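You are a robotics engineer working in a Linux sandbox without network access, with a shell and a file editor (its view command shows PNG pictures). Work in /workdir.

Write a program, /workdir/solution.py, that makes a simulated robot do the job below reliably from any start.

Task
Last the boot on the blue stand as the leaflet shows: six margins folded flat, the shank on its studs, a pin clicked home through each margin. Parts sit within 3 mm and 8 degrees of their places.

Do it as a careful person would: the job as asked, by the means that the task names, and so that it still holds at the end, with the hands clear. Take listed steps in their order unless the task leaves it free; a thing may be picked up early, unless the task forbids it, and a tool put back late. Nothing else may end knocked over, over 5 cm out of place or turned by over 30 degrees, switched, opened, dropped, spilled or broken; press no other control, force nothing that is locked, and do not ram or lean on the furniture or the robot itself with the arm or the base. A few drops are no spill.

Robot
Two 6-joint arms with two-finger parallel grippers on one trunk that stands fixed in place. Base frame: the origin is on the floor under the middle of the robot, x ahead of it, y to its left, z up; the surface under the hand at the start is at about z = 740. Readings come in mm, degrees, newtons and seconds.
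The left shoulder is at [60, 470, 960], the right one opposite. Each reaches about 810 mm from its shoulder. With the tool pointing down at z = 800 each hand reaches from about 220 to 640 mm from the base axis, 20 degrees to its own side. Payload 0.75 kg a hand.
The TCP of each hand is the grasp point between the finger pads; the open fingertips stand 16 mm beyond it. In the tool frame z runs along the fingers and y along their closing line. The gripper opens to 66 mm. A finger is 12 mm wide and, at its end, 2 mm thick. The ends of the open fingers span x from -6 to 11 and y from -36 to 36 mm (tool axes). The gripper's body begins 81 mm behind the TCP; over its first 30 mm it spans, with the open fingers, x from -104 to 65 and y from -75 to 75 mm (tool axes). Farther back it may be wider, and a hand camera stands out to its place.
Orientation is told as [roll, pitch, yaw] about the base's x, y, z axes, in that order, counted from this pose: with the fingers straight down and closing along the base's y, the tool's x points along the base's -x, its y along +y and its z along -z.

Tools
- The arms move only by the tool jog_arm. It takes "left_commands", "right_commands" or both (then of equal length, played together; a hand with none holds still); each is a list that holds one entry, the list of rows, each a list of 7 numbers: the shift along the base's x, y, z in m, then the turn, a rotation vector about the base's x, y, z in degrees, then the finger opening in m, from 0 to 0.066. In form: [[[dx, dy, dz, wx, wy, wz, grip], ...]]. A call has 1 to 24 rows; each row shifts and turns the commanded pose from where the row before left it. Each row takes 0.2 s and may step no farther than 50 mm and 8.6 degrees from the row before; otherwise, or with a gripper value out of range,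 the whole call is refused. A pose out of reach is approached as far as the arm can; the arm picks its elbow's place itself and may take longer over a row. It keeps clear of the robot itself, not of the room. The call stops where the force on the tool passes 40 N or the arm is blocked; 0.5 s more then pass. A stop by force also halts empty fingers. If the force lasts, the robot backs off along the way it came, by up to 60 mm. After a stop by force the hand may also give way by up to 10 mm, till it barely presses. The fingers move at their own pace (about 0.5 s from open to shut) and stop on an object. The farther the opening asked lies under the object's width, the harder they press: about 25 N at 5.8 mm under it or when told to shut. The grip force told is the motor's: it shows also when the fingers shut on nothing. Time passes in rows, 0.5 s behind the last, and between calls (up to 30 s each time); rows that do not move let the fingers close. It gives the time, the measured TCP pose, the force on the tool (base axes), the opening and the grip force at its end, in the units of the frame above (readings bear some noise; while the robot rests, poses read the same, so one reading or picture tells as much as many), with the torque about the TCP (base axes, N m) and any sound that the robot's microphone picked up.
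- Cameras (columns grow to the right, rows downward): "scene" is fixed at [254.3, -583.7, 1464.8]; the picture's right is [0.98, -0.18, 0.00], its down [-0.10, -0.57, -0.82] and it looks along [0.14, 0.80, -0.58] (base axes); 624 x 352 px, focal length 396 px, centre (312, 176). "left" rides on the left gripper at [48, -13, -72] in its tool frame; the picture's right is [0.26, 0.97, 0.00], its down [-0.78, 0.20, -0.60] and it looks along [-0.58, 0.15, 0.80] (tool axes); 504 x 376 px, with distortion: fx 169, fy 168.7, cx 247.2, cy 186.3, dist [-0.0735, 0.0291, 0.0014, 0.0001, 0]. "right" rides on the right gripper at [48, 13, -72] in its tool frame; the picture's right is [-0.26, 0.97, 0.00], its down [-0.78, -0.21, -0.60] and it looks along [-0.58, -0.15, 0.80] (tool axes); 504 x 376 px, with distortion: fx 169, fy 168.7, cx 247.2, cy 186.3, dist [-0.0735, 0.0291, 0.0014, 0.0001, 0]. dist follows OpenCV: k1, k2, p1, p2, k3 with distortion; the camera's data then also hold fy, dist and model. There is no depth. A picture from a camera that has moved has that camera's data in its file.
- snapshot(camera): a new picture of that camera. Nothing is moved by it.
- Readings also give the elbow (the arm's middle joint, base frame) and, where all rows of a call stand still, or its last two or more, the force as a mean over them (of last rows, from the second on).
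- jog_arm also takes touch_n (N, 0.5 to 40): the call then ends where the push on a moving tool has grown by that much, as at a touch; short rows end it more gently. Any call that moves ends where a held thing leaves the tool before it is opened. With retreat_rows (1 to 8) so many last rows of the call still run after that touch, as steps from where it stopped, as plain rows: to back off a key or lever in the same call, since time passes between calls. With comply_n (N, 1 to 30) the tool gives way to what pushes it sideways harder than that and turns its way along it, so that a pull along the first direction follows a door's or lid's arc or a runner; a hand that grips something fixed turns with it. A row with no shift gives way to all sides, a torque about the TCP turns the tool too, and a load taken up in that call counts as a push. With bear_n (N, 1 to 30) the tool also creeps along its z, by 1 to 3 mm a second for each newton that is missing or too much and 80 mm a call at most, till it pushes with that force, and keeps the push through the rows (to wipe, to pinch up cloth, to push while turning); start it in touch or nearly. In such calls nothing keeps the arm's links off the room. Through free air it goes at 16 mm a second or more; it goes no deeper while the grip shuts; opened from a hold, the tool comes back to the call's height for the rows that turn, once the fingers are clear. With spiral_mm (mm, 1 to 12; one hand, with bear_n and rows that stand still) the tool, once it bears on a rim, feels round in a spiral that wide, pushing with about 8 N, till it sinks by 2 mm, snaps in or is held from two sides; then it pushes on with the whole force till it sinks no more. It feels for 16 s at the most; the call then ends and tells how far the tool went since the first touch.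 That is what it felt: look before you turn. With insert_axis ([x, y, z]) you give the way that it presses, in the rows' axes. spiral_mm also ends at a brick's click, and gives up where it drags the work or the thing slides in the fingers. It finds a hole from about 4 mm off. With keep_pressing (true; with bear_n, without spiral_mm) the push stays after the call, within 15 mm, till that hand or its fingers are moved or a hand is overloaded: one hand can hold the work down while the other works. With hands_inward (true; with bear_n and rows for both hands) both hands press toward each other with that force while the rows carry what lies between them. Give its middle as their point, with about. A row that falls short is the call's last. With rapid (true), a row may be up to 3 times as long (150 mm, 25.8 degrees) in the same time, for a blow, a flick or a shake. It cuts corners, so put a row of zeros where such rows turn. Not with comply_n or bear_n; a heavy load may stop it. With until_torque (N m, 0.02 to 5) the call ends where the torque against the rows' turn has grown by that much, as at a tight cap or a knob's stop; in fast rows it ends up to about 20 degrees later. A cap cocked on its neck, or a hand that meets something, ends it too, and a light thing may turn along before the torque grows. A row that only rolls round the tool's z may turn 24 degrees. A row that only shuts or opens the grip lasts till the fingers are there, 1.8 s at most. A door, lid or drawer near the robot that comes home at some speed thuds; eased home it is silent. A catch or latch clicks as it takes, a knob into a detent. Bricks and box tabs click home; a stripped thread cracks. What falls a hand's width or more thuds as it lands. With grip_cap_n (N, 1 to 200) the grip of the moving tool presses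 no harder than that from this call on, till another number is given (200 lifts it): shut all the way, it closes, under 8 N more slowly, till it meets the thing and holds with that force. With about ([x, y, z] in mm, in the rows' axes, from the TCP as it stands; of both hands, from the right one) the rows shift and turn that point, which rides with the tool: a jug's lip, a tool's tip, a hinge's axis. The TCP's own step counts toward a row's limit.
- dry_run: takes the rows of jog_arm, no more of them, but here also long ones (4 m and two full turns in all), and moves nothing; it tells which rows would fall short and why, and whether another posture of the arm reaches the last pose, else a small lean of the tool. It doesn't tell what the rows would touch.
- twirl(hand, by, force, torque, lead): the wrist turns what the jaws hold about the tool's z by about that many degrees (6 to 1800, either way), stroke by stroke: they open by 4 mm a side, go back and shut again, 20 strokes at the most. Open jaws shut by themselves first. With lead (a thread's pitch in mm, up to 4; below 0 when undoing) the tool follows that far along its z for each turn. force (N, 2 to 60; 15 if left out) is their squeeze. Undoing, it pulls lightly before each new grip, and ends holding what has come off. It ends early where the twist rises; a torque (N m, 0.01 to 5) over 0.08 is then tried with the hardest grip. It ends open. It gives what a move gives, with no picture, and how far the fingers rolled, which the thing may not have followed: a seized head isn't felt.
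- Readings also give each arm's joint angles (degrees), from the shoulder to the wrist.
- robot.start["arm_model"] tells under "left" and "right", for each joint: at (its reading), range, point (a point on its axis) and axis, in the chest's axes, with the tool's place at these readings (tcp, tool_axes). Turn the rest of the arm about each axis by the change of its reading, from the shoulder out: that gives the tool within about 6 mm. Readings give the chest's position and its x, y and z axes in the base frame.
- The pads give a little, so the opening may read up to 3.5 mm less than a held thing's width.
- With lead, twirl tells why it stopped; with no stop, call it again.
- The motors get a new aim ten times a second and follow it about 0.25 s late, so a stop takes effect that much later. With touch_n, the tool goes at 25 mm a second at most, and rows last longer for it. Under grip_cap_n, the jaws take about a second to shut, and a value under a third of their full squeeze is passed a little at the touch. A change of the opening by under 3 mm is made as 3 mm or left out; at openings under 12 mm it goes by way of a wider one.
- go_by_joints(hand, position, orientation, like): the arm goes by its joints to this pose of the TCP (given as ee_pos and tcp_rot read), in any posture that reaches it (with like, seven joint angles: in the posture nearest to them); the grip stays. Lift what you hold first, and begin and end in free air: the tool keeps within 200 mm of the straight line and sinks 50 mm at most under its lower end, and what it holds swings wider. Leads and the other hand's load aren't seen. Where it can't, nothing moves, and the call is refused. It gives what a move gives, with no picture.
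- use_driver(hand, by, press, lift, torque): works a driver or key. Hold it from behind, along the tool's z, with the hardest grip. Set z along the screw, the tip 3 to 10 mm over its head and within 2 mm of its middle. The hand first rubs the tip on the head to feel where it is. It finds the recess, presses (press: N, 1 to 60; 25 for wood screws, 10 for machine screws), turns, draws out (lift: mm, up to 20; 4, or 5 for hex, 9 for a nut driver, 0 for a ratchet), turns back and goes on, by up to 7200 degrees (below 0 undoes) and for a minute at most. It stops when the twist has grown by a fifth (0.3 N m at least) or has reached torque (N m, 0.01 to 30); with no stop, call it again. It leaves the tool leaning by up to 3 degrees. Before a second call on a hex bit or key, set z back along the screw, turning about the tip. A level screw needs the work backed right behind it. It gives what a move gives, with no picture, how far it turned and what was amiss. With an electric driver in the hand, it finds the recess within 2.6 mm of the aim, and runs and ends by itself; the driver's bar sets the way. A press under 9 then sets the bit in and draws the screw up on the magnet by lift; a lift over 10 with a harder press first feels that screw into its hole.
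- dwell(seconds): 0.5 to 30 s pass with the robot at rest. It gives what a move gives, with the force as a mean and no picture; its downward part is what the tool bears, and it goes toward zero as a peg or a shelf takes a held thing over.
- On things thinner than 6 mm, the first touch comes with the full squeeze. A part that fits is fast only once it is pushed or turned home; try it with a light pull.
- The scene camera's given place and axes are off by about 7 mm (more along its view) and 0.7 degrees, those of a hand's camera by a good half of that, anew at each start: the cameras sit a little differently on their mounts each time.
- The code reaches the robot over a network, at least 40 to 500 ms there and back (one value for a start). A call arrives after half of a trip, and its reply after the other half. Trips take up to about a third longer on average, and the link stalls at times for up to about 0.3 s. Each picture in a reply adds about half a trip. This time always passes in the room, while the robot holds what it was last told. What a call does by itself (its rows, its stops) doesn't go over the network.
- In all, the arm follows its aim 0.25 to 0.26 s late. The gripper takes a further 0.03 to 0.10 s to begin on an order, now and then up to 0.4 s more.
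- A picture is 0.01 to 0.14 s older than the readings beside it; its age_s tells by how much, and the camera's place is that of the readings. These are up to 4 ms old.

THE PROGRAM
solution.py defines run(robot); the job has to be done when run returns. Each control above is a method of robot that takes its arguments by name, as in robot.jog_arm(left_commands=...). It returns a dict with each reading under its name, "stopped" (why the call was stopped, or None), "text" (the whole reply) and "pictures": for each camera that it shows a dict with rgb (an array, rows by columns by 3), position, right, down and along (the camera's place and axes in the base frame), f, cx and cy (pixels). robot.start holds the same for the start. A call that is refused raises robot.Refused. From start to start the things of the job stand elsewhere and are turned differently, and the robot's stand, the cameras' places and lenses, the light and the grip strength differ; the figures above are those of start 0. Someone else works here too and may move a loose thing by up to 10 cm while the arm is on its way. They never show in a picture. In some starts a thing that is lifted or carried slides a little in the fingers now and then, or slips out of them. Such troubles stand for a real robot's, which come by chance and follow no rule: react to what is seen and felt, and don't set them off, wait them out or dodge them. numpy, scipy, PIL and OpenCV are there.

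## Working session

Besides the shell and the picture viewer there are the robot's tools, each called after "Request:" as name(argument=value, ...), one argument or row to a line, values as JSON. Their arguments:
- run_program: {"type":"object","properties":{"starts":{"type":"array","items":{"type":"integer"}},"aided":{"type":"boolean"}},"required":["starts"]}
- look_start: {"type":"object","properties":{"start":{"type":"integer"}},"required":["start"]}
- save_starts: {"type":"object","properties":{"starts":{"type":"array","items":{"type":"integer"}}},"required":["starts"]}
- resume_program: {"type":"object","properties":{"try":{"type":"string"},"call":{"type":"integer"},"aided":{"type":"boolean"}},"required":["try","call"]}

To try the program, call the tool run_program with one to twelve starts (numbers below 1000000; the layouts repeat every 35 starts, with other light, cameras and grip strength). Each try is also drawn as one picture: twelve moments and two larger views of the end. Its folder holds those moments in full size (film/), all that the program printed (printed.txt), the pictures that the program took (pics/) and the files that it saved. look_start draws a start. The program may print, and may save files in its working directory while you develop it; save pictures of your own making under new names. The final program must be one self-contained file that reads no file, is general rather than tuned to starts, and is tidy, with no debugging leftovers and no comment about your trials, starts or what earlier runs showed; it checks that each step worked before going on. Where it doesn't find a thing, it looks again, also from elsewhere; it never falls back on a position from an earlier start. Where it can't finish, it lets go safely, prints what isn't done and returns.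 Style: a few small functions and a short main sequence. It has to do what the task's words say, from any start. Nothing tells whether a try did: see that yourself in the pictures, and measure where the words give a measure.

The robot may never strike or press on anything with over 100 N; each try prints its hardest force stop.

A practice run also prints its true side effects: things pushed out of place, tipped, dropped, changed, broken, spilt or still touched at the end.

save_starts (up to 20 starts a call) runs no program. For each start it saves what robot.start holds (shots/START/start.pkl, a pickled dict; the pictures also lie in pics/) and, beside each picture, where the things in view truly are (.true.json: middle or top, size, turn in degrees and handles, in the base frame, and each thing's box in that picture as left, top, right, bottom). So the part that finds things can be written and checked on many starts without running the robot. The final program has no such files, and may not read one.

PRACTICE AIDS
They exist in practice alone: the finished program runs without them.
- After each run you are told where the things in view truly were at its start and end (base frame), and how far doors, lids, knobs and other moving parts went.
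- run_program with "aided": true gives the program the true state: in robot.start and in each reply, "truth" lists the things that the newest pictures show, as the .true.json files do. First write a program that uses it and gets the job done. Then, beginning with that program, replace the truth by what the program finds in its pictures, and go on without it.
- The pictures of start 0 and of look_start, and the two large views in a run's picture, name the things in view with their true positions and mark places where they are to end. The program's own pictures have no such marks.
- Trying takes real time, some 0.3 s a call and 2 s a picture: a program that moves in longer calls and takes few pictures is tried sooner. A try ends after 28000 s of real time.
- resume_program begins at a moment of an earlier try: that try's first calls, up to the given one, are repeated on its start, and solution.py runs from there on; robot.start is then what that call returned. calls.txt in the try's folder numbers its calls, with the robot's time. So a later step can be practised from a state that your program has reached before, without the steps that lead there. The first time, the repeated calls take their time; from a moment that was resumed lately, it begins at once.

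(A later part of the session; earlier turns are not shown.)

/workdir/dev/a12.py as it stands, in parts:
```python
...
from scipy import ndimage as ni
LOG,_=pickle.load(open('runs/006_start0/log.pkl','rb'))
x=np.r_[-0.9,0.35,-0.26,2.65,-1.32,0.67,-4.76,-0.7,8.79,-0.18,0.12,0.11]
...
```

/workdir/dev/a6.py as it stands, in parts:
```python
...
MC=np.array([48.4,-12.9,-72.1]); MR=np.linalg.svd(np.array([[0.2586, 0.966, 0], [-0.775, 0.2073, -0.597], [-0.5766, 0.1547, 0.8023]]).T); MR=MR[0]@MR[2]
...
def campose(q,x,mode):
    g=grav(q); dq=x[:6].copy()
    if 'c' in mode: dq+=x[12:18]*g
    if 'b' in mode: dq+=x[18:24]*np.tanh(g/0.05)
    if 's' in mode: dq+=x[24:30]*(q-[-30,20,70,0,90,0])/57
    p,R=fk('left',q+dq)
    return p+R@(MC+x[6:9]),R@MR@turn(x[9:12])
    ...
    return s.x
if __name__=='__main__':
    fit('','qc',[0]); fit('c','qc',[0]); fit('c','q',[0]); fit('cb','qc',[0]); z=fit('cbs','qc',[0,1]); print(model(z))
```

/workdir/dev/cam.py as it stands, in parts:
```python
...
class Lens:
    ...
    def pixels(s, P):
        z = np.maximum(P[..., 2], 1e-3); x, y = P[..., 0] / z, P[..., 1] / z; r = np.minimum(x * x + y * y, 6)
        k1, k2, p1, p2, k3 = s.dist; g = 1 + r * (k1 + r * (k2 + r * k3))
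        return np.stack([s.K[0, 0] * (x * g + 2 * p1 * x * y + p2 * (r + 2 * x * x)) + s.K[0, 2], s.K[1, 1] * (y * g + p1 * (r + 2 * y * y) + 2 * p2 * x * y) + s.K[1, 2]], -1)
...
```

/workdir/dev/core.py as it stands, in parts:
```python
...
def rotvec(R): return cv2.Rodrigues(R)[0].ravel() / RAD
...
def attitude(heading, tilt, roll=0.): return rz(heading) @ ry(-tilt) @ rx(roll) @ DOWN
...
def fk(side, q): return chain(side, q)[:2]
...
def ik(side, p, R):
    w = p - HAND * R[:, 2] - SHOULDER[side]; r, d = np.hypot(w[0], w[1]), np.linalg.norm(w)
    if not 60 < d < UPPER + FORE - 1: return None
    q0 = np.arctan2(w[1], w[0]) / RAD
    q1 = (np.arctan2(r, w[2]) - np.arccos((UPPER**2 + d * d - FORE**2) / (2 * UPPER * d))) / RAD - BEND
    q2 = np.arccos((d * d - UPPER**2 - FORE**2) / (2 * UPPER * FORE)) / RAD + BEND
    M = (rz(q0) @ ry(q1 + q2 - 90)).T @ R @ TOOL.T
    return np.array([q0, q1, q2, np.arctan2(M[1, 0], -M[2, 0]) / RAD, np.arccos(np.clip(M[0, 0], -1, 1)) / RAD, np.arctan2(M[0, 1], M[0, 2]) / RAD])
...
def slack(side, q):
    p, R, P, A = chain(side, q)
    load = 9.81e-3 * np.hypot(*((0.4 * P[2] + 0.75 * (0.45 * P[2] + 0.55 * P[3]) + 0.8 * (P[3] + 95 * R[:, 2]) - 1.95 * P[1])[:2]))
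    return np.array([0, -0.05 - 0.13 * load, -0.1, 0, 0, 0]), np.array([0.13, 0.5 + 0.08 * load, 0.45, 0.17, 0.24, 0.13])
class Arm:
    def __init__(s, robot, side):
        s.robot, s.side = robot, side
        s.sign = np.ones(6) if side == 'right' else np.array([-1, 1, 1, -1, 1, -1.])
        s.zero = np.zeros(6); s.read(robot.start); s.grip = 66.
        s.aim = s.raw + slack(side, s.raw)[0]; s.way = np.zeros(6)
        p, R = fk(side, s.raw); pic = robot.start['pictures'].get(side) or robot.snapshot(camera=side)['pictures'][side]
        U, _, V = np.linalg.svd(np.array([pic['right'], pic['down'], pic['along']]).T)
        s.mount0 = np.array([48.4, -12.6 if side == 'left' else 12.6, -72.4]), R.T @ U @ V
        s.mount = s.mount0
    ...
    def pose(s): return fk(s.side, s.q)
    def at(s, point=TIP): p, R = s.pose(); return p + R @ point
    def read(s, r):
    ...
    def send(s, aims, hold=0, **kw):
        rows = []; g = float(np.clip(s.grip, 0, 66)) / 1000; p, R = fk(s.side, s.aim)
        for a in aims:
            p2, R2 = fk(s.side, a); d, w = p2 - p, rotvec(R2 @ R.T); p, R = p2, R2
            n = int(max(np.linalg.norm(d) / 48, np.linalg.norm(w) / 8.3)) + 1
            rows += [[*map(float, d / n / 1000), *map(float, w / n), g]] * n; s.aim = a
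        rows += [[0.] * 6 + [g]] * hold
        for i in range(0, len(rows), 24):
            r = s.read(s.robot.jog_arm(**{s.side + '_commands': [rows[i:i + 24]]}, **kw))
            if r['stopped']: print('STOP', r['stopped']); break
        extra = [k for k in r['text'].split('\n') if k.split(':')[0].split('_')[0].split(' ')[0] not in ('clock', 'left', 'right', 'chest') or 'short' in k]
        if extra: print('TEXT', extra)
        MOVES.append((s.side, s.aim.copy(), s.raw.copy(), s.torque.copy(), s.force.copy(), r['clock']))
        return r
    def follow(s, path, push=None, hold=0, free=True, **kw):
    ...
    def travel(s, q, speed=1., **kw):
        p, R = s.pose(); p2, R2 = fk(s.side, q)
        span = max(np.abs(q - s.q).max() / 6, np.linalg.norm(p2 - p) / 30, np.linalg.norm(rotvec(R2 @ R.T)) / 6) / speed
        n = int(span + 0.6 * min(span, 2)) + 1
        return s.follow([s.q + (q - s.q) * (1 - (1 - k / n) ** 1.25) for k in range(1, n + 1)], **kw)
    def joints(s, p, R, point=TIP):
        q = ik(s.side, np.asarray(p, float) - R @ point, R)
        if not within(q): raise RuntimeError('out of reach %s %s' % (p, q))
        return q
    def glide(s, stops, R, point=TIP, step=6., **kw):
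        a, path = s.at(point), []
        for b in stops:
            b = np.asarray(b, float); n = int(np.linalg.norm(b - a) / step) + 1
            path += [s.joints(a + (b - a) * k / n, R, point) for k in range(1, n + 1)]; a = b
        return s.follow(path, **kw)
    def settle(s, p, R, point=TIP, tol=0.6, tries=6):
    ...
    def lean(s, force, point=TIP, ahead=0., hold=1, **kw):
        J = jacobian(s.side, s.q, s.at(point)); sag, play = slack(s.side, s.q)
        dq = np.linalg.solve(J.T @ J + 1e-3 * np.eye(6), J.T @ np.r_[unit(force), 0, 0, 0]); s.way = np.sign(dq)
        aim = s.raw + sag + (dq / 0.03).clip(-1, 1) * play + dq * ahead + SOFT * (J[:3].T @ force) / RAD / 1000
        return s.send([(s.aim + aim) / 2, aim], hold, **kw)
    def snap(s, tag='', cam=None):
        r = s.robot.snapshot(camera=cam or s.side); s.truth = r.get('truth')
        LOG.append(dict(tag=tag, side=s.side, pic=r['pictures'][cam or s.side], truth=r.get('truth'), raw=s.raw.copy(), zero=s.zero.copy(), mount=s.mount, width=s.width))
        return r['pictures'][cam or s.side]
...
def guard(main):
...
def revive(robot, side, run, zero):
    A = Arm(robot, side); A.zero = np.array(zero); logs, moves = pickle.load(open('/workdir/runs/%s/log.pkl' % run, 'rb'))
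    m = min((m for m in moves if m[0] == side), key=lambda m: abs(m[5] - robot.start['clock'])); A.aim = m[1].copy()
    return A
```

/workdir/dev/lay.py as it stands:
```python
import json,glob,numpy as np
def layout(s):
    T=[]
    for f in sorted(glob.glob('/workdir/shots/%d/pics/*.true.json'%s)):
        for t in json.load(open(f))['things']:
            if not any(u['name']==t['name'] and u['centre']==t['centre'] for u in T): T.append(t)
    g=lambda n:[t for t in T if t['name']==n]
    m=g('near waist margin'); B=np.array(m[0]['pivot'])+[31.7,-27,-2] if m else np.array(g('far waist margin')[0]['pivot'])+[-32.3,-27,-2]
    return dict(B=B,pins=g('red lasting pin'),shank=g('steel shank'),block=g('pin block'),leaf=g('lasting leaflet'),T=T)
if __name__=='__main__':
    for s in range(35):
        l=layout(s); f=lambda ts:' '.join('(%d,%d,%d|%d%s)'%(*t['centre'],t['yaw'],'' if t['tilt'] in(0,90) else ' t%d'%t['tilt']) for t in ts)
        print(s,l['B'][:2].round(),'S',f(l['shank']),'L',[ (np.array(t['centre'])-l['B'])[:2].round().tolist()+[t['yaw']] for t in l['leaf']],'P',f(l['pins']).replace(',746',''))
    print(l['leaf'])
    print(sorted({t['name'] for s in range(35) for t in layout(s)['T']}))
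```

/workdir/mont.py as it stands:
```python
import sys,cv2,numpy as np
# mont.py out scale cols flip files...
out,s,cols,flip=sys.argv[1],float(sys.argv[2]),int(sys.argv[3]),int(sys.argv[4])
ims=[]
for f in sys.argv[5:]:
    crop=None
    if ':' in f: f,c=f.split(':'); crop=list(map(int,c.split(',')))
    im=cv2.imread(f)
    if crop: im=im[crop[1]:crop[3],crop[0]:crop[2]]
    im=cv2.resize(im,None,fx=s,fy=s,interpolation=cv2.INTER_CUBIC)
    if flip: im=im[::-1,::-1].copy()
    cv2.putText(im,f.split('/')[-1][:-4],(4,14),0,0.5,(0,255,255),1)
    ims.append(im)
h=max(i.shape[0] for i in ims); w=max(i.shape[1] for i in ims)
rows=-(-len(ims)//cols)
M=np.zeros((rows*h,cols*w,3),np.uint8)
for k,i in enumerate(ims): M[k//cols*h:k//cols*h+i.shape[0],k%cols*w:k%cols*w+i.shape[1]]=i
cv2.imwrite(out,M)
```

```bash
cd /workdir && cat > dev/a13.py <<'EOF'
from a6 import *
x=np.r_[-0.9,0.35,-0.26,2.65,-1.32,0.67,-4.76,-0.7,8.79,-0.18,0.12,0.11]
B=np.array([467.45,276,916])
def view(pic,q,O,U,V,u0,u1,v0,v1,res):
    c,R=campose(q,x,''); L=Lens(pic); L.K[:2,2]+=[-0.6,-0.88]
    a,b=np.meshgrid(np.arange(u0,u1,res),np.arange(v1,v0,-res))
    uv=L.pixels((O+a[...,None]*np.array(U)+b[...,None]*np.array(V)-c)@R).astype(np.float32)
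    im=cv2.remap(pic['rgb'],uv[...,0],uv[...,1],cv2.INTER_CUBIC)[...,::-1].copy()
    for u in range(-500,501,50):
        k=int((u-u0)/res); cv2.line(im,(k,0),(k,im.shape[0]),(0,255,0) if u else (0,0,255),1); cv2.putText(im,str(u),(k+2,12),0,.4,(0,255,255))
        k=int((v1-u)/res); cv2.line(im,(0,k),(im.shape[1],k),(0,255,0) if u else (0,0,255),1); cv2.putText(im,str(u),(2,k-2),0,.4,(0,255,255))
    return im
if __name__=='__main__':
    LOG,_=pickle.load(open('runs/006_start0/log.pkl','rb'))
    print([(k,fk('left',l['q'])[0].round().tolist()) for k,l in enumerate(LOG)])
    import json
    def ld(f):
        pic=json.load(open(f[:-3]+'json')); pic['rgb']=cv2.imread(f)[...,::-1]; c,R=pose(pic); Rt=R@MR.T; return pic,ik('left',c-Rt@MC,Rt)
    p,q=ld('runs/011_start0/pics/049_left.png'); p2,q2=ld('runs/004_start0/pics/002_left.png'); p3,q3=ld('runs/004_start0/pics/032_left.png'); p4,q4=ld('shots/0/pics/000_left.png')
    a=view(p,q,B-[0,0,176],[0,-1,0],[0,0,1],-200,250,-20,230,0.5)
    b=view(p,q,B-[0,0,168],[0,-1,0],[1,0,0],-200,250,-125,125,0.5)
    c=view(p2,q2,B,[0,-1,0],[1,0,0],-200,250,-125,125,0.5)
    d=view(p2,q2,B-[0,0,168],[0,-1,0],[1,0,0],-200,250,-125,125,0.5)
    e=view(p3,q3,B-[0,0,168],[0,-1,0],[1,0,0],-100,350,-125,125,0.5)
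    f=view(p4,q4,B,[0,-1,0],[1,0,0],-200,250,-125,125,0.5)
    cv2.imwrite('v/a.png',np.vstack([np.hstack([a,b]),np.hstack([c,d]),np.hstack([e,f])]))
EOF
python dev/a13.py
```

```text
[(0, [458.0, 333.0, 1014.0]), (1, [448.0, 254.0, 1018.0]), (2, [489.0, 326.0, 1001.0]), (3, [445.0, 265.0, 1065.0]), (4, [399.0, 214.0, 1044.0]), (5, [499.0, 312.0, 1042.0]), (6, [483.0, 239.0, 1046.0]), (7, [483.0, 325.0, 1051.0]), (8, [421.0, 202.0, 998.0]), (9, [422.0, 206.0, 998.0]), (10, [422.0, 203.0, 1000.0]), (11, [467.0, 204.0, 984.0]), (12, [466.0, 274.0, 1037.0]), (13, [442.0, 235.0, 1052.0]), (14, [468.0, 306.0, 1008.0]), (15, [479.0, 276.0, 1022.0]), (16, [457.0, 251.0, 996.0]), (17, [413.0, 288.0, 1038.0]), (18, [499.0, 294.0, 1012.0]), (19, [413.0, 279.0, 999.0]), (20, [413.0, 278.0, 998.0]), (21, [415.0, 279.0, 998.0]), (22, [498.0, 236.0, 1014.0]), (23, [467.0, 298.0, 1001.0]), (24, [423.0, 321.0, 1045.0]), (25, [394.0, 294.0, 1046.0]), (26, [486.0, 285.0, 1000.0]), (27, [473.0, 336.0, 1001.0]), (28, [495.0, 333.0, 999.0]), (29, [447.0, 249.0, 1030.0]), (30, [443.0, 245.0, 994.0]), (31, [445.0, 244.0, 993.0]), (32, [444.0, 243.0, 994.0]), (33, [450.0, 228.0, 1065.0]), (34, [474.0, 263.0, 990.0]), (35, [447.0, 326.0, 1058.0]), (36, [378.0, 343.0, 1016.0]), (37, [436.0, 312.0, 995.0]), (38, [471.0, 293.0, 1033.0]), (39, [462.0, 238.0, 1020.0]), (40, [522.0, 281.0, 1031.0]), (41, [441.0, 316.0, 1044.0]), (42, [443.0, 314.0, 1045.0]), (43, [441.0, 315.0, 1046.0])]
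```

View /workdir/v/a.png

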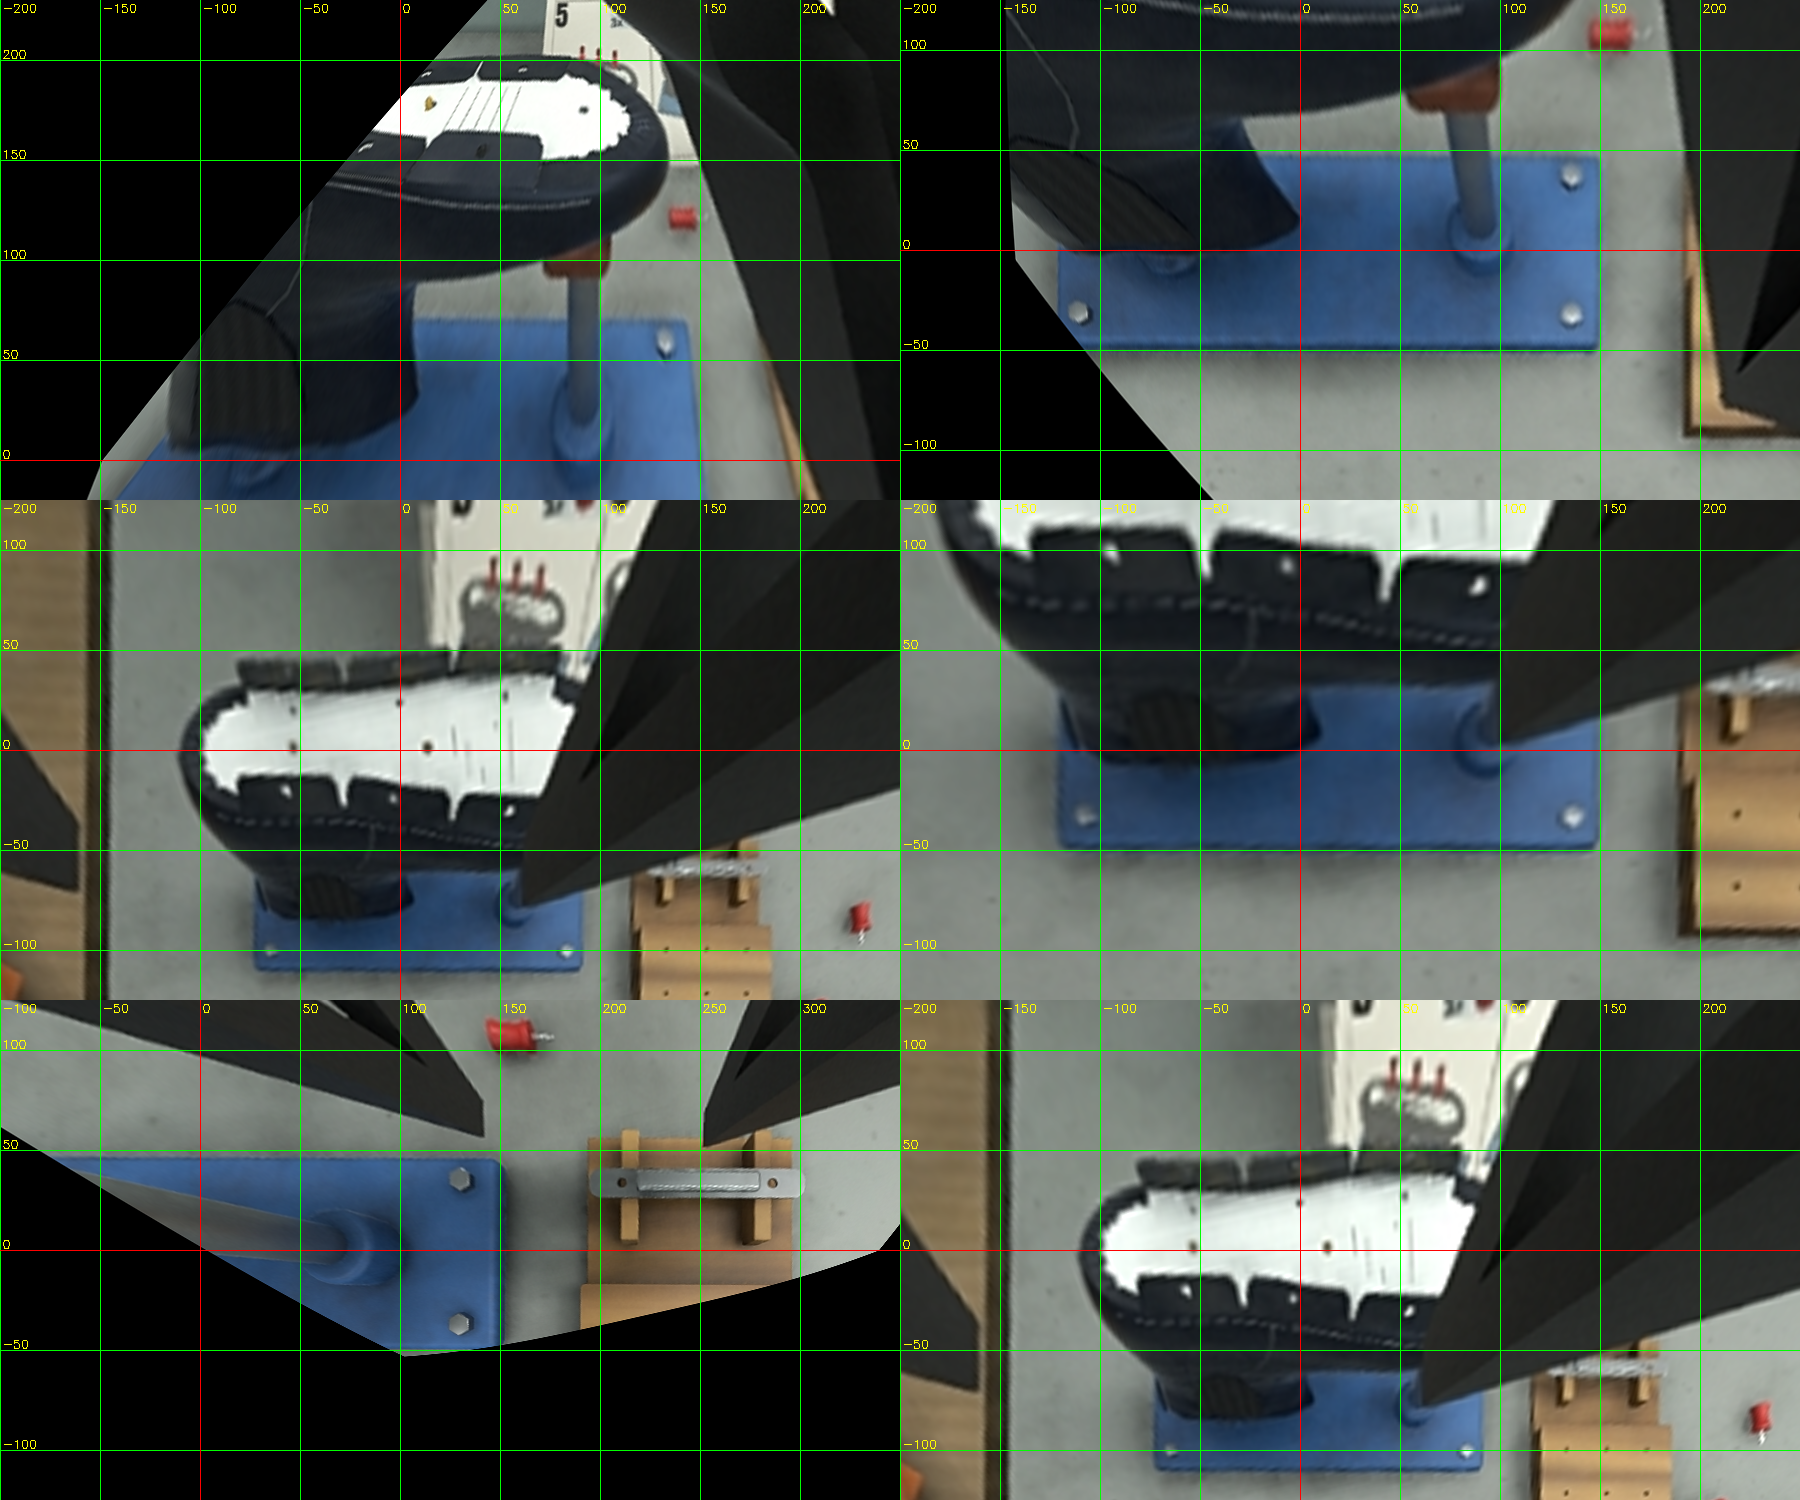

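```bash
cd /workdir && cat > dev/a14.py <<'EOF'
from cam import *
from lay import layout
ims=[]
for s in range(35):
    d=pickle.load(open('shots/%d/start.pkl'%s,'rb')); pic=d['pictures']['scene']; B=layout(s)['B']; c,R=pose(pic); L=Lens(pic)
    X,Y=np.meshgrid(np.arange(800,150,-2.),np.arange(420,-330,-2.),indexing='ij'); P=np.stack([X,Y,X*0+740],-1)
    uv=L.pixels((P-c)@R).astype(np.float32); im=cv2.remap(pic['rgb'],uv[...,0],uv[...,1],cv2.INTER_LINEAR)[...,::-1].copy()
    px=lambda x,y:(int((420-y)/2),int((800-x)/2))
    cv2.line(im,px(B[0]+177,B[1]-20),px(B[0]+177,B[1]-440),(0,0,255),1)
    cv2.rectangle(im,px(B[0]+48,B[1]+120),px(B[0]-48,B[1]-150),(0,255,0),1)
    cv2.line(im,px(230,420),px(230,-330),(0,255,255),1)
    cv2.putText(im,str(s),(3,14),0,.5,(0,255,255),1); ims.append(cv2.resize(im,None,fx=.75,fy=.75,interpolation=cv2.INTER_AREA))
cv2.imwrite('v/a.png',np.vstack([np.hstack(ims[k:k+7]) for k in range(0,35,7)]))
EOF
python dev/a14.py
```

```text
(no output)
```

View /workdir/v/a.png

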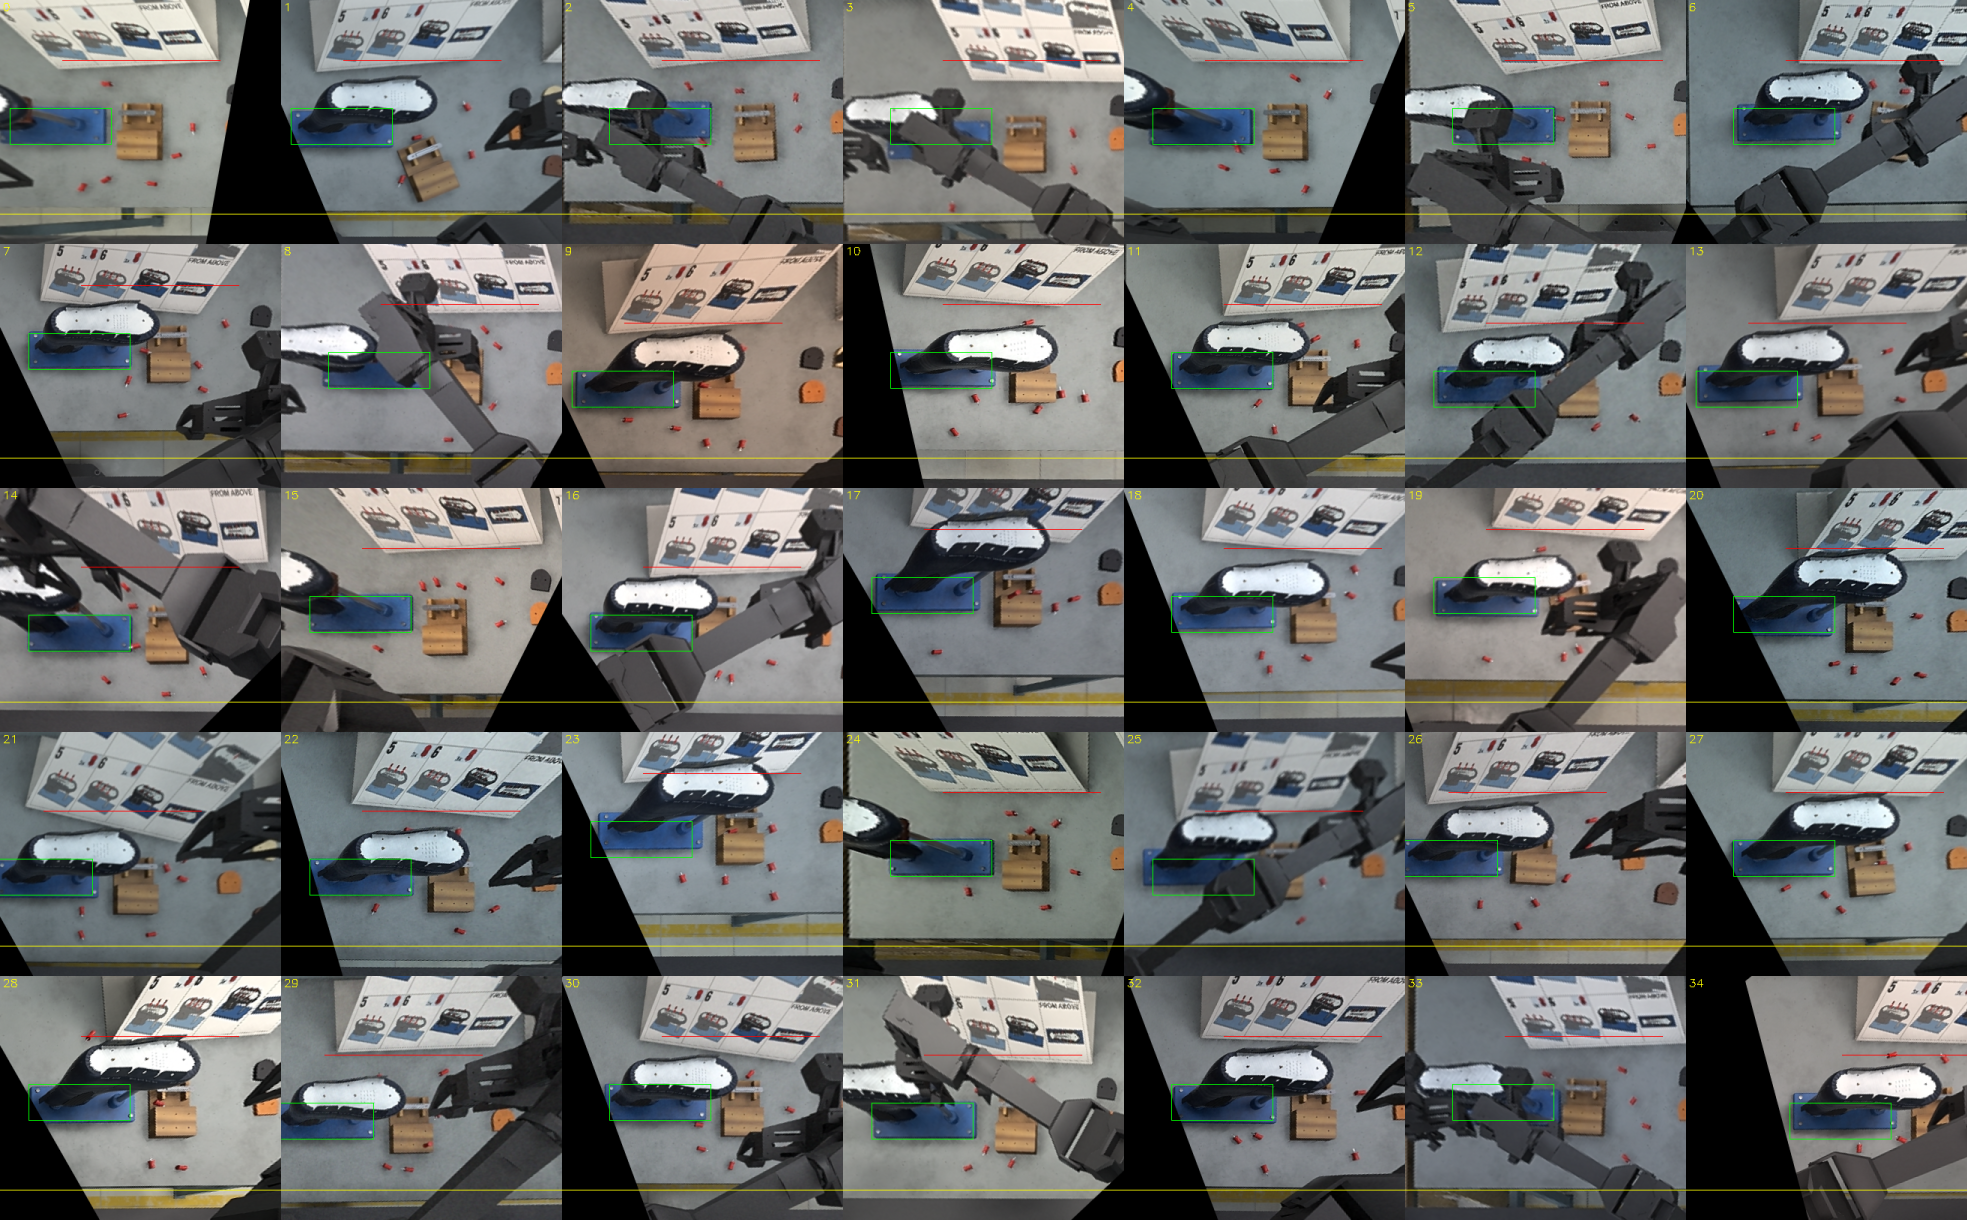

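```bash
cd /workdir && tail -3 runs/011_start0/calls.txt; python - <<'EOF'
s=open('dev/core.py').read()
s=s.replace("""            if r['stopped']: print('STOP', r['stopped']); break
""","""            if r['stopped']: print('STOP', r['stopped'][:90]); s.aim = s.raw.copy(); break
""").replace("""not in ('clock', 'left', 'right', 'chest')""","""not in ('clock', 'left', 'right', 'chest', 'stops', 'stopped')""")
s=s.replace("""    def snap(s""","""    def relax(s): return s.send([s.raw + slack(s.side, s.raw)[0]], 1)
    def snap(s""")
open('dev/core.py','w').write(s)
EOF
cat > dev/e9.py <<'EOF'
def shank(A): return [(t['centre'], t['yaw'], t['tilt'], t['foot_top_z']) for t in A.truth if 'shank' in t['name']]
def main(robot):
    L = revive(robot, 'left', '011_start0', [-0.9, 0.35, -0.26, 2.65, -1.32, 0.67]); L.grip = 0
    B = np.array([467.45, 276, 916]); R = attitude(-90, 18); T = np.array([320, 65, 740.])
    L.travel(L.joints(T + [0, 0, 60], R)); L.glide([T + [0, 0, 8]], R); L.settle(T + [0, 0, 6], R)
    L.glide([T + [0, 0, 2]], R, step=3); L.lean(np.array([0, 0, -2.]), ahead=2); print('down', L.at() - T, L.force); L.snap(); print(shank(L))
    L.relax(); L.grip = 26; L.send([], 3); L.snap(); print('let go', shank(L))
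    for tilt, F in ((0, 0.), (0, 3.), (18, 2.)):
        R = attitude(-90, tilt); L.grip = 24
        L.glide([T + [0, 0, 40]], L.pose()[1], step=15); L.travel(L.joints(T + [0, 0, 40], R)); L.snap(); print(shank(L))
        c = np.array(shank(L)[0][0]) * [1, 1, 0] + [3, 0.5, 740]
        L.glide([c + [0, 0, 8]], R); L.settle(c + [0, 0, 6], R)
        L.glide([c + [0, 0, 2]], R, step=3); L.lean(np.array([0, 0, -2.]), ahead=2)
        if F: L.lean(np.array([0, 0, -F]))
        else: L.relax()
        print('down', L.at() - c, L.force)
        L.grip = 0; L.send([], 4); print('shut', L.width, L.at() - c, L.force); L.snap(); print(shank(L))
        L.glide([L.at() + [0, 0, 30]], R); L.snap(); print('up', L.width, L.at() - c, shank(L))
        if tilt == 0:
            L.glide([c + [0, 0, 2]], R); L.lean(np.array([0, 0, -2.]), ahead=2); L.relax(); L.grip = 24; L.send([], 3)
    P = B + [0.35, 19.1, 0]
    L.travel(L.joints([330, 150, 960], R)); L.travel(L.joints(P + [0, 0, 45], R)); L.snap(); print(L.at() - P, shank(L))
    L.glide([P + [0, 0, 12]], R); L.settle(P + [0, 0, 10], R); L.snap(); print(L.at() - P, shank(L))
run = guard(main)
EOF
cat dev/core.py dev/e9.py > solution.py
```

```text
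68 91.1 s snapshot
69 93.1 s jog_arm
70 93.1 s snapshot
```

Request:
resume_program(
  try="011_start0",
  call=69,
  aided=true,
)

```text
start 0: the program ran to its end; ended at 173 s after 80 calls; force stops 1, the hardest at 40 N; side effects: lasting shank is still touched; picture: runs/012_start0/film.png
truly, at the start (base frame, mm): steel shank middle [493.0, 30.0, 762.0], turned -90.0 degrees; red lasting pin middle [311.0, 7.0, 746.0], turned 82.0 degrees; red lasting pin middle [574.0, 115.0, 746.0], turned -91.0 degrees; red lasting pin middle [383.0, -58.0, 746.0], turned 104.0 degrees; red lasting pin middle [324.0, 117.0, 746.0], turned -60.0 degrees; red lasting pin middle [454.0, -105.0, 746.0], turned -177.0 degrees; red lasting pin middle [297.0, 186.0, 746.0], turned 150.0 degrees; near waist margin middle [430.0, 274.0, 926.0], turned to 75.9 degrees (shut 0.0, open 80.0); near heel margin middle [434.0, 327.0, 926.0], turned to 77.1 degrees (shut 0.0, open 80.0); near ball margin middle [424.0, 221.0, 926.0], turned to 77.9 degrees (shut 0.0, open 80.0); far waist margin middle [496.0, 274.0, 926.0], turned to 74.1 degrees (shut 0.0, open 80.0); far heel margin middle [492.0, 327.0, 926.0], turned to 74.5 degrees (shut 0.0, open 80.0); far ball margin middle [500.0, 221.0, 926.0], turned to 76.6 degrees (shut 0.0, open 80.0); pin block middle [448.0, 30.0, 750.0], turned -90.0 degrees; orange heel lift middle [460.0, -220.0, 744.0], turned -88.0 degrees; brown heel lift middle [369.0, -310.0, 744.0], turned -100.0 degrees
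truly, at the end (base frame, mm): steel shank middle [463.0, 294.0, 927.0], turned -89.0 degrees; red lasting pin middle [305.0, 8.0, 746.0], turned 164.0 degrees; red lasting pin middle [574.0, 115.0, 746.0], turned -91.0 degrees; red lasting pin middle [383.0, -58.0, 746.0], turned 104.0 degrees; red lasting pin middle [325.0, 119.0, 746.0], turned 30.0 degrees; red lasting pin middle [297.0, 186.0, 746.0], turned 150.0 degrees; far waist margin middle [489.0, 273.0, 917.0], turned to -0.0 degrees (shut 0.0, open 80.0); near waist margin middle [437.0, 273.0, 917.0], turned to -0.0 degrees (shut 0.0, open 80.0); far heel margin middle [486.0, 327.0, 918.0], turned to 3.0 degrees (shut 0.0, open 80.0); near heel margin middle [441.0, 327.0, 917.0], turned to -0.0 degrees (shut 0.0, open 80.0); far ball margin middle [493.0, 221.0, 917.0], turned to -0.0 degrees (shut 0.0, open 80.0); near ball margin middle [431.0, 221.0, 920.0], turned to 12.8 degrees (shut 0.0, open 80.0); press bar middle [338.0, -495.0, 746.0], turned -90.0 degrees; brown heel lift middle [369.0, -310.0, 744.0], turned -100.0 degrees; pin block middle [448.0, 30.0, 750.0], turned -90.0 degrees; lasting leaflet middle [720.0, 44.0, 873.0], turned -87.0 degrees
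truly, parts that move: near waist margin turns from 0 (shut) to 80 (open) degrees: 75.9 at the start, -0 to 75.9 on the way, -0 at the end; near heel margin turns from 0 (shut) to 80 (open) degrees: 77.1 at the start, -0 to 77.1 on the way, -0 at the end; near ball margin turns from 0 (shut) to 80 (open) degrees: 77.9 at the start, 12.8 to 77.9 on the way, 12.8 at the end; far waist margin turns from 0 (shut) to 80 (open) degrees: 74.1 at the start, -0 to 74.1 on the way, -0 at the end; far heel margin turns from 0 (shut) to 80 (open) degrees: 74.5 at the start, 3 to 74.5 on the way, 3 at the end; far ball margin turns from 0 (shut) to 80 (open) degrees: 76.6 at the start, -0 to 76.6 on the way, -0 at the end
 8.4 10.8]
shut 11.9 [-1.79  2.45  1.11] [-9.9 15.   8.8]
[([316.0, 58.0, 743.0], -90.0, 0, [740.0, 745.0])]
up 11.9 [-2.19  3.46 28.53] [([316.0, 59.0, 770.0], -89.0, 0, [767.0, 773.0])]
[([319.0, 55.0, 742.0], -90.0, 0, [740.0, 745.0])]
down [0.41 0.11 2.79] [-7.4 10.  12.2]
shut 12.1 [-0.85 -0.77  2.77] [-6.4  7.3 10. ]
[([318.0, 54.0, 743.0], -90.0, 0, [740.0, 745.0])]
up 11.9 [-0.15 -0.38 31.95] [([319.0, 54.0, 772.0], -89.0, 0, [769.0, 774.0])]
[-1.39 -0.86 45.31] [([462.0, 293.0, 963.0], -89.0, 0, [960.0, 965.0])]
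[-0.   -0.53  9.95] [([463.0, 294.0, 927.0], -89.0, 0, [925.0, 930.0])]
```

```bash
cd /workdir && d=$(ls -d runs/* | tail -1); cut -c1-250 $d/printed.txt; python mont.py v/a.png 1.6 5 0 $(ls $d/pics/*left.png | tail -n 13 | sed 's/$/:150,0,380,240/')
```

```text
down [-0.44 -3.29  2.94] [-3.4  2.8 13.1]
[([317.0, 60.0, 746.0], -90.0, 1, [743.0, 749.0])]
let go [([317.0, 60.0, 742.0], -90.0, 0, [740.0, 745.0])]
[([317.0, 60.0, 742.0], -90.0, 0, [740.0, 745.0])]
down [-1.7   0.81  1.49] [ 1.1 -1.3 -1. ]
shut 11.9 [-1.38  0.46  1.69] [-4.   6.4  0.6]
[([316.0, 60.0, 743.0], -89.0, 0, [740.0, 745.0])]
up 11.9 [-0.73  1.03 30.45] [([316.0, 61.0, 772.0], -90.0, 0, [770.0, 775.0])]
[([318.0, 58.0, 742.0], -89.0, 0, [740.0, 745.0])]
down [0.23 2.95 0.85] [-4.8  8.4 10.8]
shut 11.9 [-1.79  2.45  1.11] [-9.9 15.   8.8]
[([316.0, 58.0, 743.0], -90.0, 0, [740.0, 745.0])]
up 11.9 [-2.19  3.46 28.53] [([316.0, 59.0, 770.0], -89.0, 0, [767.0, 773.0])]
[([319.0, 55.0, 742.0], -90.0, 0, [740.0, 745.0])]
down [0.41 0.11 2.79] [-7.4 10.  12.2]
shut 12.1 [-0.85 -0.77  2.77] [-6.4  7.3 10. ]
[([318.0, 54.0, 743.0], -90.0, 0, [740.0, 745.0])]
up 11.9 [-0.15 -0.38 31.95] [([319.0, 54.0, 772.0], -89.0, 0, [769.0, 774.0])]
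[-1.39 -0.86 45.31] [([462.0, 293.0, 963.0], -89.0, 0, [960.0, 965.0])]
[-0.   -0.53  9.95] [([463.0, 294.0, 927.0], -89.0, 0, [925.0, 930.0])]
                                                                                                                                                                                                                                                          
```

View /workdir/v/a.png

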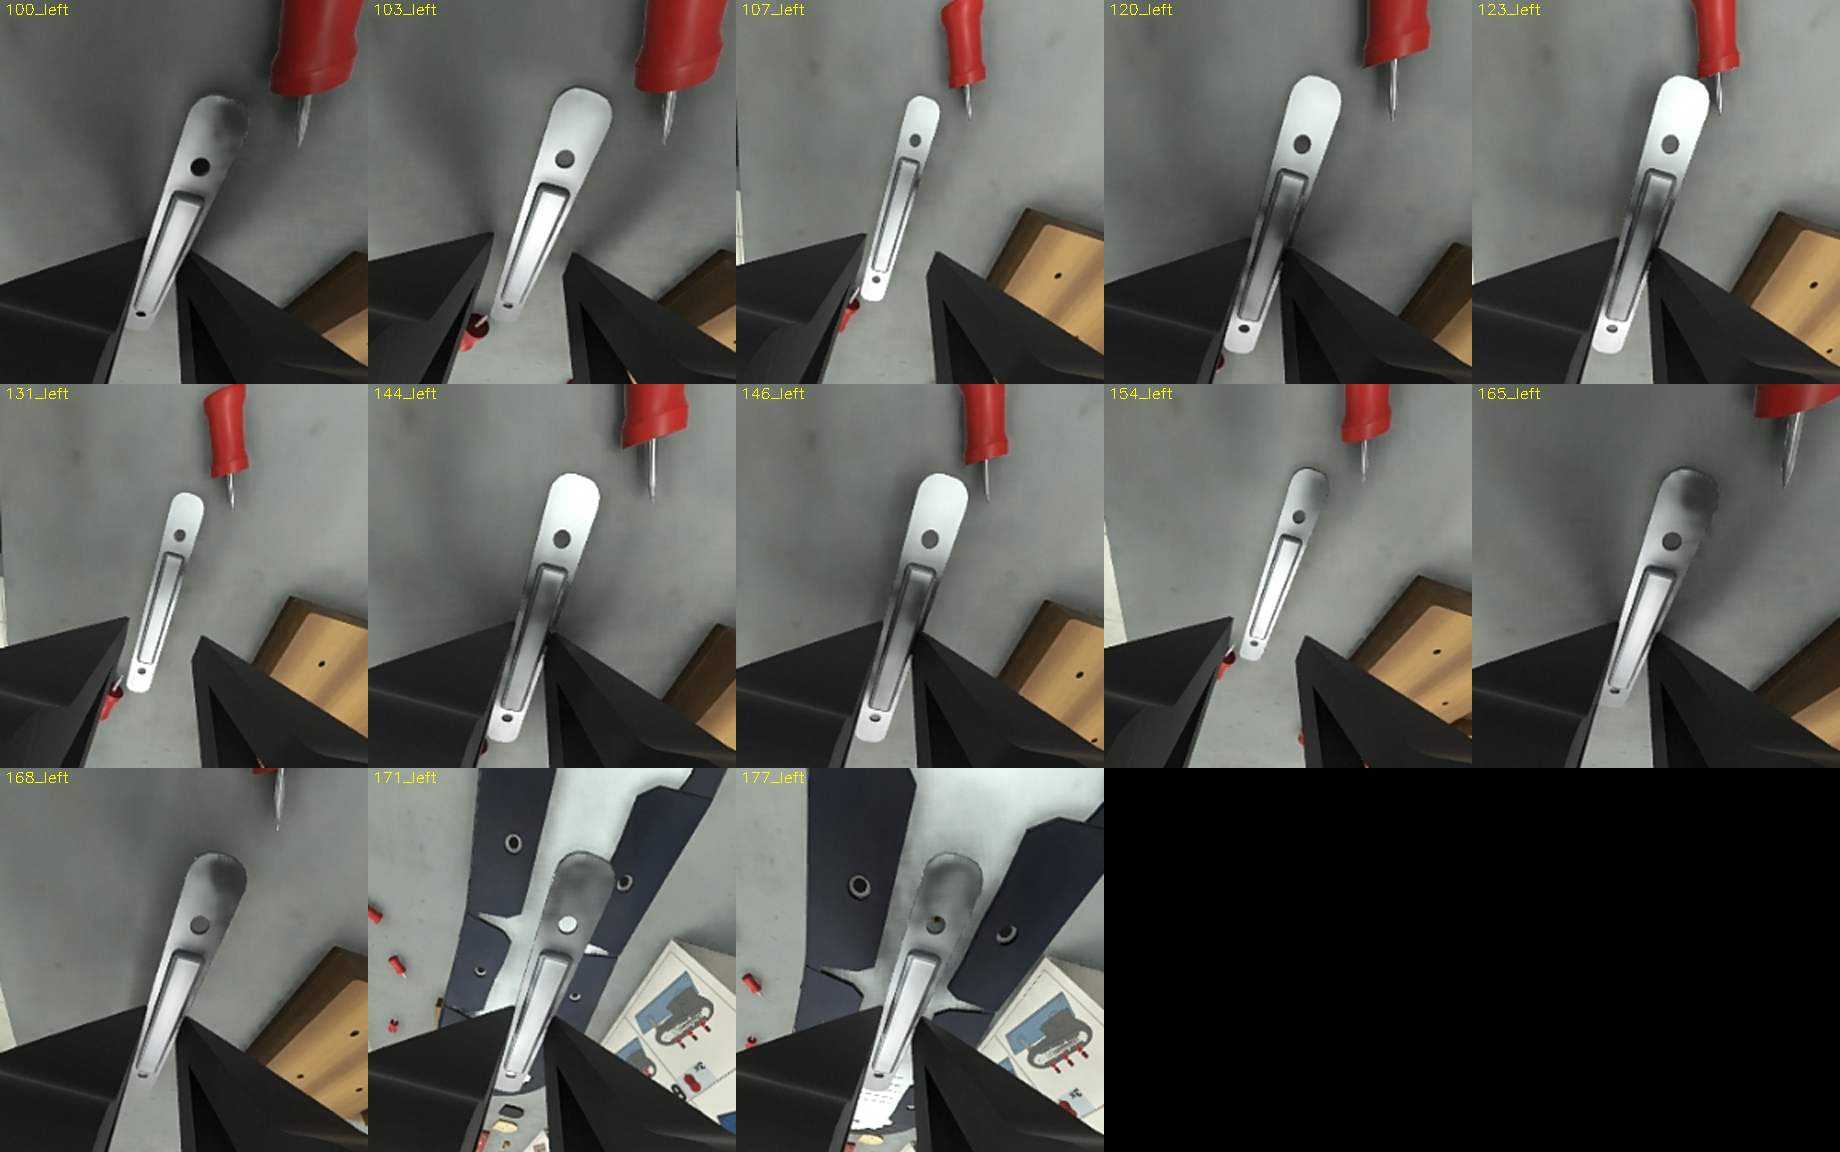

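```bash
cd /workdir && tail -3 runs/012_start0/calls.txt; cat > dev/e10.py <<'EOF'
def shank(A): return [(t['centre'], t['yaw'], t['tilt'], t['foot_top_z']) for t in A.truth if 'shank' in t['name']]
def main(robot):
    L = revive(robot, 'left', '012_start0', [-0.9, 0.35, -0.26, 2.65, -1.32, 0.67]); L.grip = 0
    B = np.array([467.45, 276, 916]); R = attitude(-90, 18)
    P = B + [0.35, 19.1 - 1.2, 0]
    for off in ([2.5, 0], [0, 2.5], [-1.5, 0], [0, -1.5], [1.5, 0], [0, 0]):
        A = P + [*off, 0]
        L.glide([A + [0, 0, 11]], R, step=3); n = L.settle(A + [0, 0, 10], R, tol=0.4); print('off', off, n, L.at() - P)
        for z in (8, 6, 4, 2, 0, -2):
            L.follow([L.joints(A + [0, 0, z], R)], free=False); print('  ', z, L.at() - P, rotvec(L.pose()[1] @ R.T), L.force, L.torque)
        L.snap('in'); print(shank(L))
        if off != [0, 0]: L.glide([L.at() + [0, 0, 12]], R, step=3); L.snap('up'); print('  up', L.at() - P, shank(L))
    for F in (3, 6, 10): L.lean(np.array([0, 0, -F]), ahead=1); print(F, L.at() - P, L.force)
    L.snap('in'); print(shank(L))
    L.relax(); L.grip = 19; L.send([], 3); L.snap(); print(shank(L))
    L.glide([L.at() + [0, 0, 30]], R); L.snap(); print(shank(L))
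    L.grip = 0; L.send([], 3); L.glide([P + [0, 0, 8]], R)
    for F in (2, 6, 10, 15): L.lean(np.array([0, 0, -F]), ahead=2); print(F, L.at() - P, L.force)
    L.relax(); L.glide([L.at() + [0, 0, 40]], R); L.grip = 66; L.send([], 3); L.snap(); print(shank(L))
    L.travel(L.joints(B + [30, 20, 60], attitude(0, 0)), hold=1); L.snap()
run = guard(main)
EOF
cat dev/core.py dev/e10.py > solution.py
```

```text
147 172.0 s jog_arm
148 172.8 s jog_arm
149 172.8 s snapshot
```

Request:
resume_program(
  try="012_start0",
  call=148,
  aided=true,
)

```text
start 0: the program ran to its end; ended at 257 s after 101 calls; force stops 0; side effects: none; picture: runs/013_start0/film.png
truly, at the start (base frame, mm): steel shank middle [493.0, 30.0, 762.0], turned -90.0 degrees; red lasting pin middle [311.0, 7.0, 746.0], turned 82.0 degrees; red lasting pin middle [574.0, 115.0, 746.0], turned -91.0 degrees; red lasting pin middle [383.0, -58.0, 746.0], turned 104.0 degrees; red lasting pin middle [324.0, 117.0, 746.0], turned -60.0 degrees; red lasting pin middle [454.0, -105.0, 746.0], turned -177.0 degrees; red lasting pin middle [297.0, 186.0, 746.0], turned 150.0 degrees; near waist margin middle [430.0, 274.0, 926.0], turned to 75.9 degrees (shut 0.0, open 80.0); near heel margin middle [434.0, 327.0, 926.0], turned to 77.1 degrees (shut 0.0, open 80.0); near ball margin middle [424.0, 221.0, 926.0], turned to 77.9 degrees (shut 0.0, open 80.0); far waist margin middle [496.0, 274.0, 926.0], turned to 74.1 degrees (shut 0.0, open 80.0); far heel margin middle [492.0, 327.0, 926.0], turned to 74.5 degrees (shut 0.0, open 80.0); far ball margin middle [500.0, 221.0, 926.0], turned to 76.6 degrees (shut 0.0, open 80.0); pin block middle [448.0, 30.0, 750.0],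 turned -90.0 degrees; orange heel lift middle [460.0, -220.0, 744.0], turned -88.0 degrees; brown heel lift middle [369.0, -310.0, 744.0], turned -100.0 degrees
truly, at the end (base frame, mm): steel shank middle [464.0, 293.0, 919.0], turned -90.0 degrees; red lasting pin middle [305.0, 8.0, 746.0], turned 164.0 degrees; red lasting pin middle [574.0, 115.0, 746.0], turned -91.0 degrees; red lasting pin middle [383.0, -58.0, 746.0], turned 104.0 degrees; red lasting pin middle [325.0, 119.0, 746.0], turned 30.0 degrees; red lasting pin middle [297.0, 186.0, 746.0], turned 150.0 degrees; far waist margin middle [489.0, 273.0, 917.0], turned to -0.0 degrees (shut 0.0, open 80.0); far heel margin middle [486.0, 327.0, 918.0], turned to 3.0 degrees (shut 0.0, open 80.0); near waist margin middle [437.0, 273.0, 917.0], turned to -0.0 degrees (shut 0.0, open 80.0); near heel margin middle [441.0, 327.0, 917.0], turned to -0.0 degrees (shut 0.0, open 80.0); far ball margin middle [493.0, 221.0, 917.0], turned to -0.0 degrees (shut 0.0, open 80.0); near ball margin middle [431.0, 221.0, 920.0], turned to 12.8 degrees (shut 0.0, open 80.0); press bar middle [338.0, -495.0, 746.0], turned -90.0 degrees; brown heel lift middle [369.0, -310.0, 744.0], turned -100.0 degrees; pin block middle [448.0, 30.0, 750.0], turned -90.0 degrees; lasting leaflet middle [720.0, 44.0, 873.0], turned -87.0 degrees
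truly, parts that move: near waist margin turns from 0 (shut) to 80 (open) degrees: 75.9 at the start, -0 to 75.9 on the way, -0 at the end; near heel margin turns from 0 (shut) to 80 (open) degrees: 77.1 at the start, -0 to 77.1 on the way, -0 at the end; near ball margin turns from 0 (shut) to 80 (open) degrees: 77.9 at the start, 12.8 to 77.9 on the way, 12.8 at the end; far waist margin turns from 0 (shut) to 80 (open) degrees: 74.1 at the start, -0 to 74.1 on the way, -0 at the end; far heel margin turns from 0 (shut) to 80 (open) degrees: 74.5 at the start, 3 to 74.5 on the way, 3 at the end; far ball margin turns from 0 (shut) to 80 (open) degrees: 76.6 at the start, -0 to 76.6 on the way, -0 at the end
.22 -0.26 -0.06] [ 6.1 -0.3 18.8] [ 0.32 -6.36 -5.34  0.22  0.58  0.  ]
[([464.0, 293.0, 919.0], -90.0, 0, [916.0, 921.0])]
3 [0.88 0.48 3.76] [ 6.5 -1.2 14.1]
6 [0.87 0.43 3.74] [ 3.1 -0.2 16.8]
10 [0.96 0.2  3.03] [ 7.4 -1.2 19.8]
[([464.0, 293.0, 919.0], -90.0, 0, [916.0, 921.0])]
[([463.0, 293.0, 919.0], -90.0, 0, [916.0, 921.0])]
[([463.0, 293.0, 919.0], -90.0, 0, [916.0, 921.0])]
2 [-1.37  0.64  6.73] [ 5.4 -3.2  9.8]
6 [-1.21  0.75  6.54] [10.  -1.  18.9]
10 [-1.14  0.8   6.56] [10.1 -0.7 22.5]
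15 [-0.98  0.72  6.5 ] [ 1.4  0.4 25.2]
[([464.0, 293.0, 919.0], -90.0, 0, [916.0, 921.0])]
```

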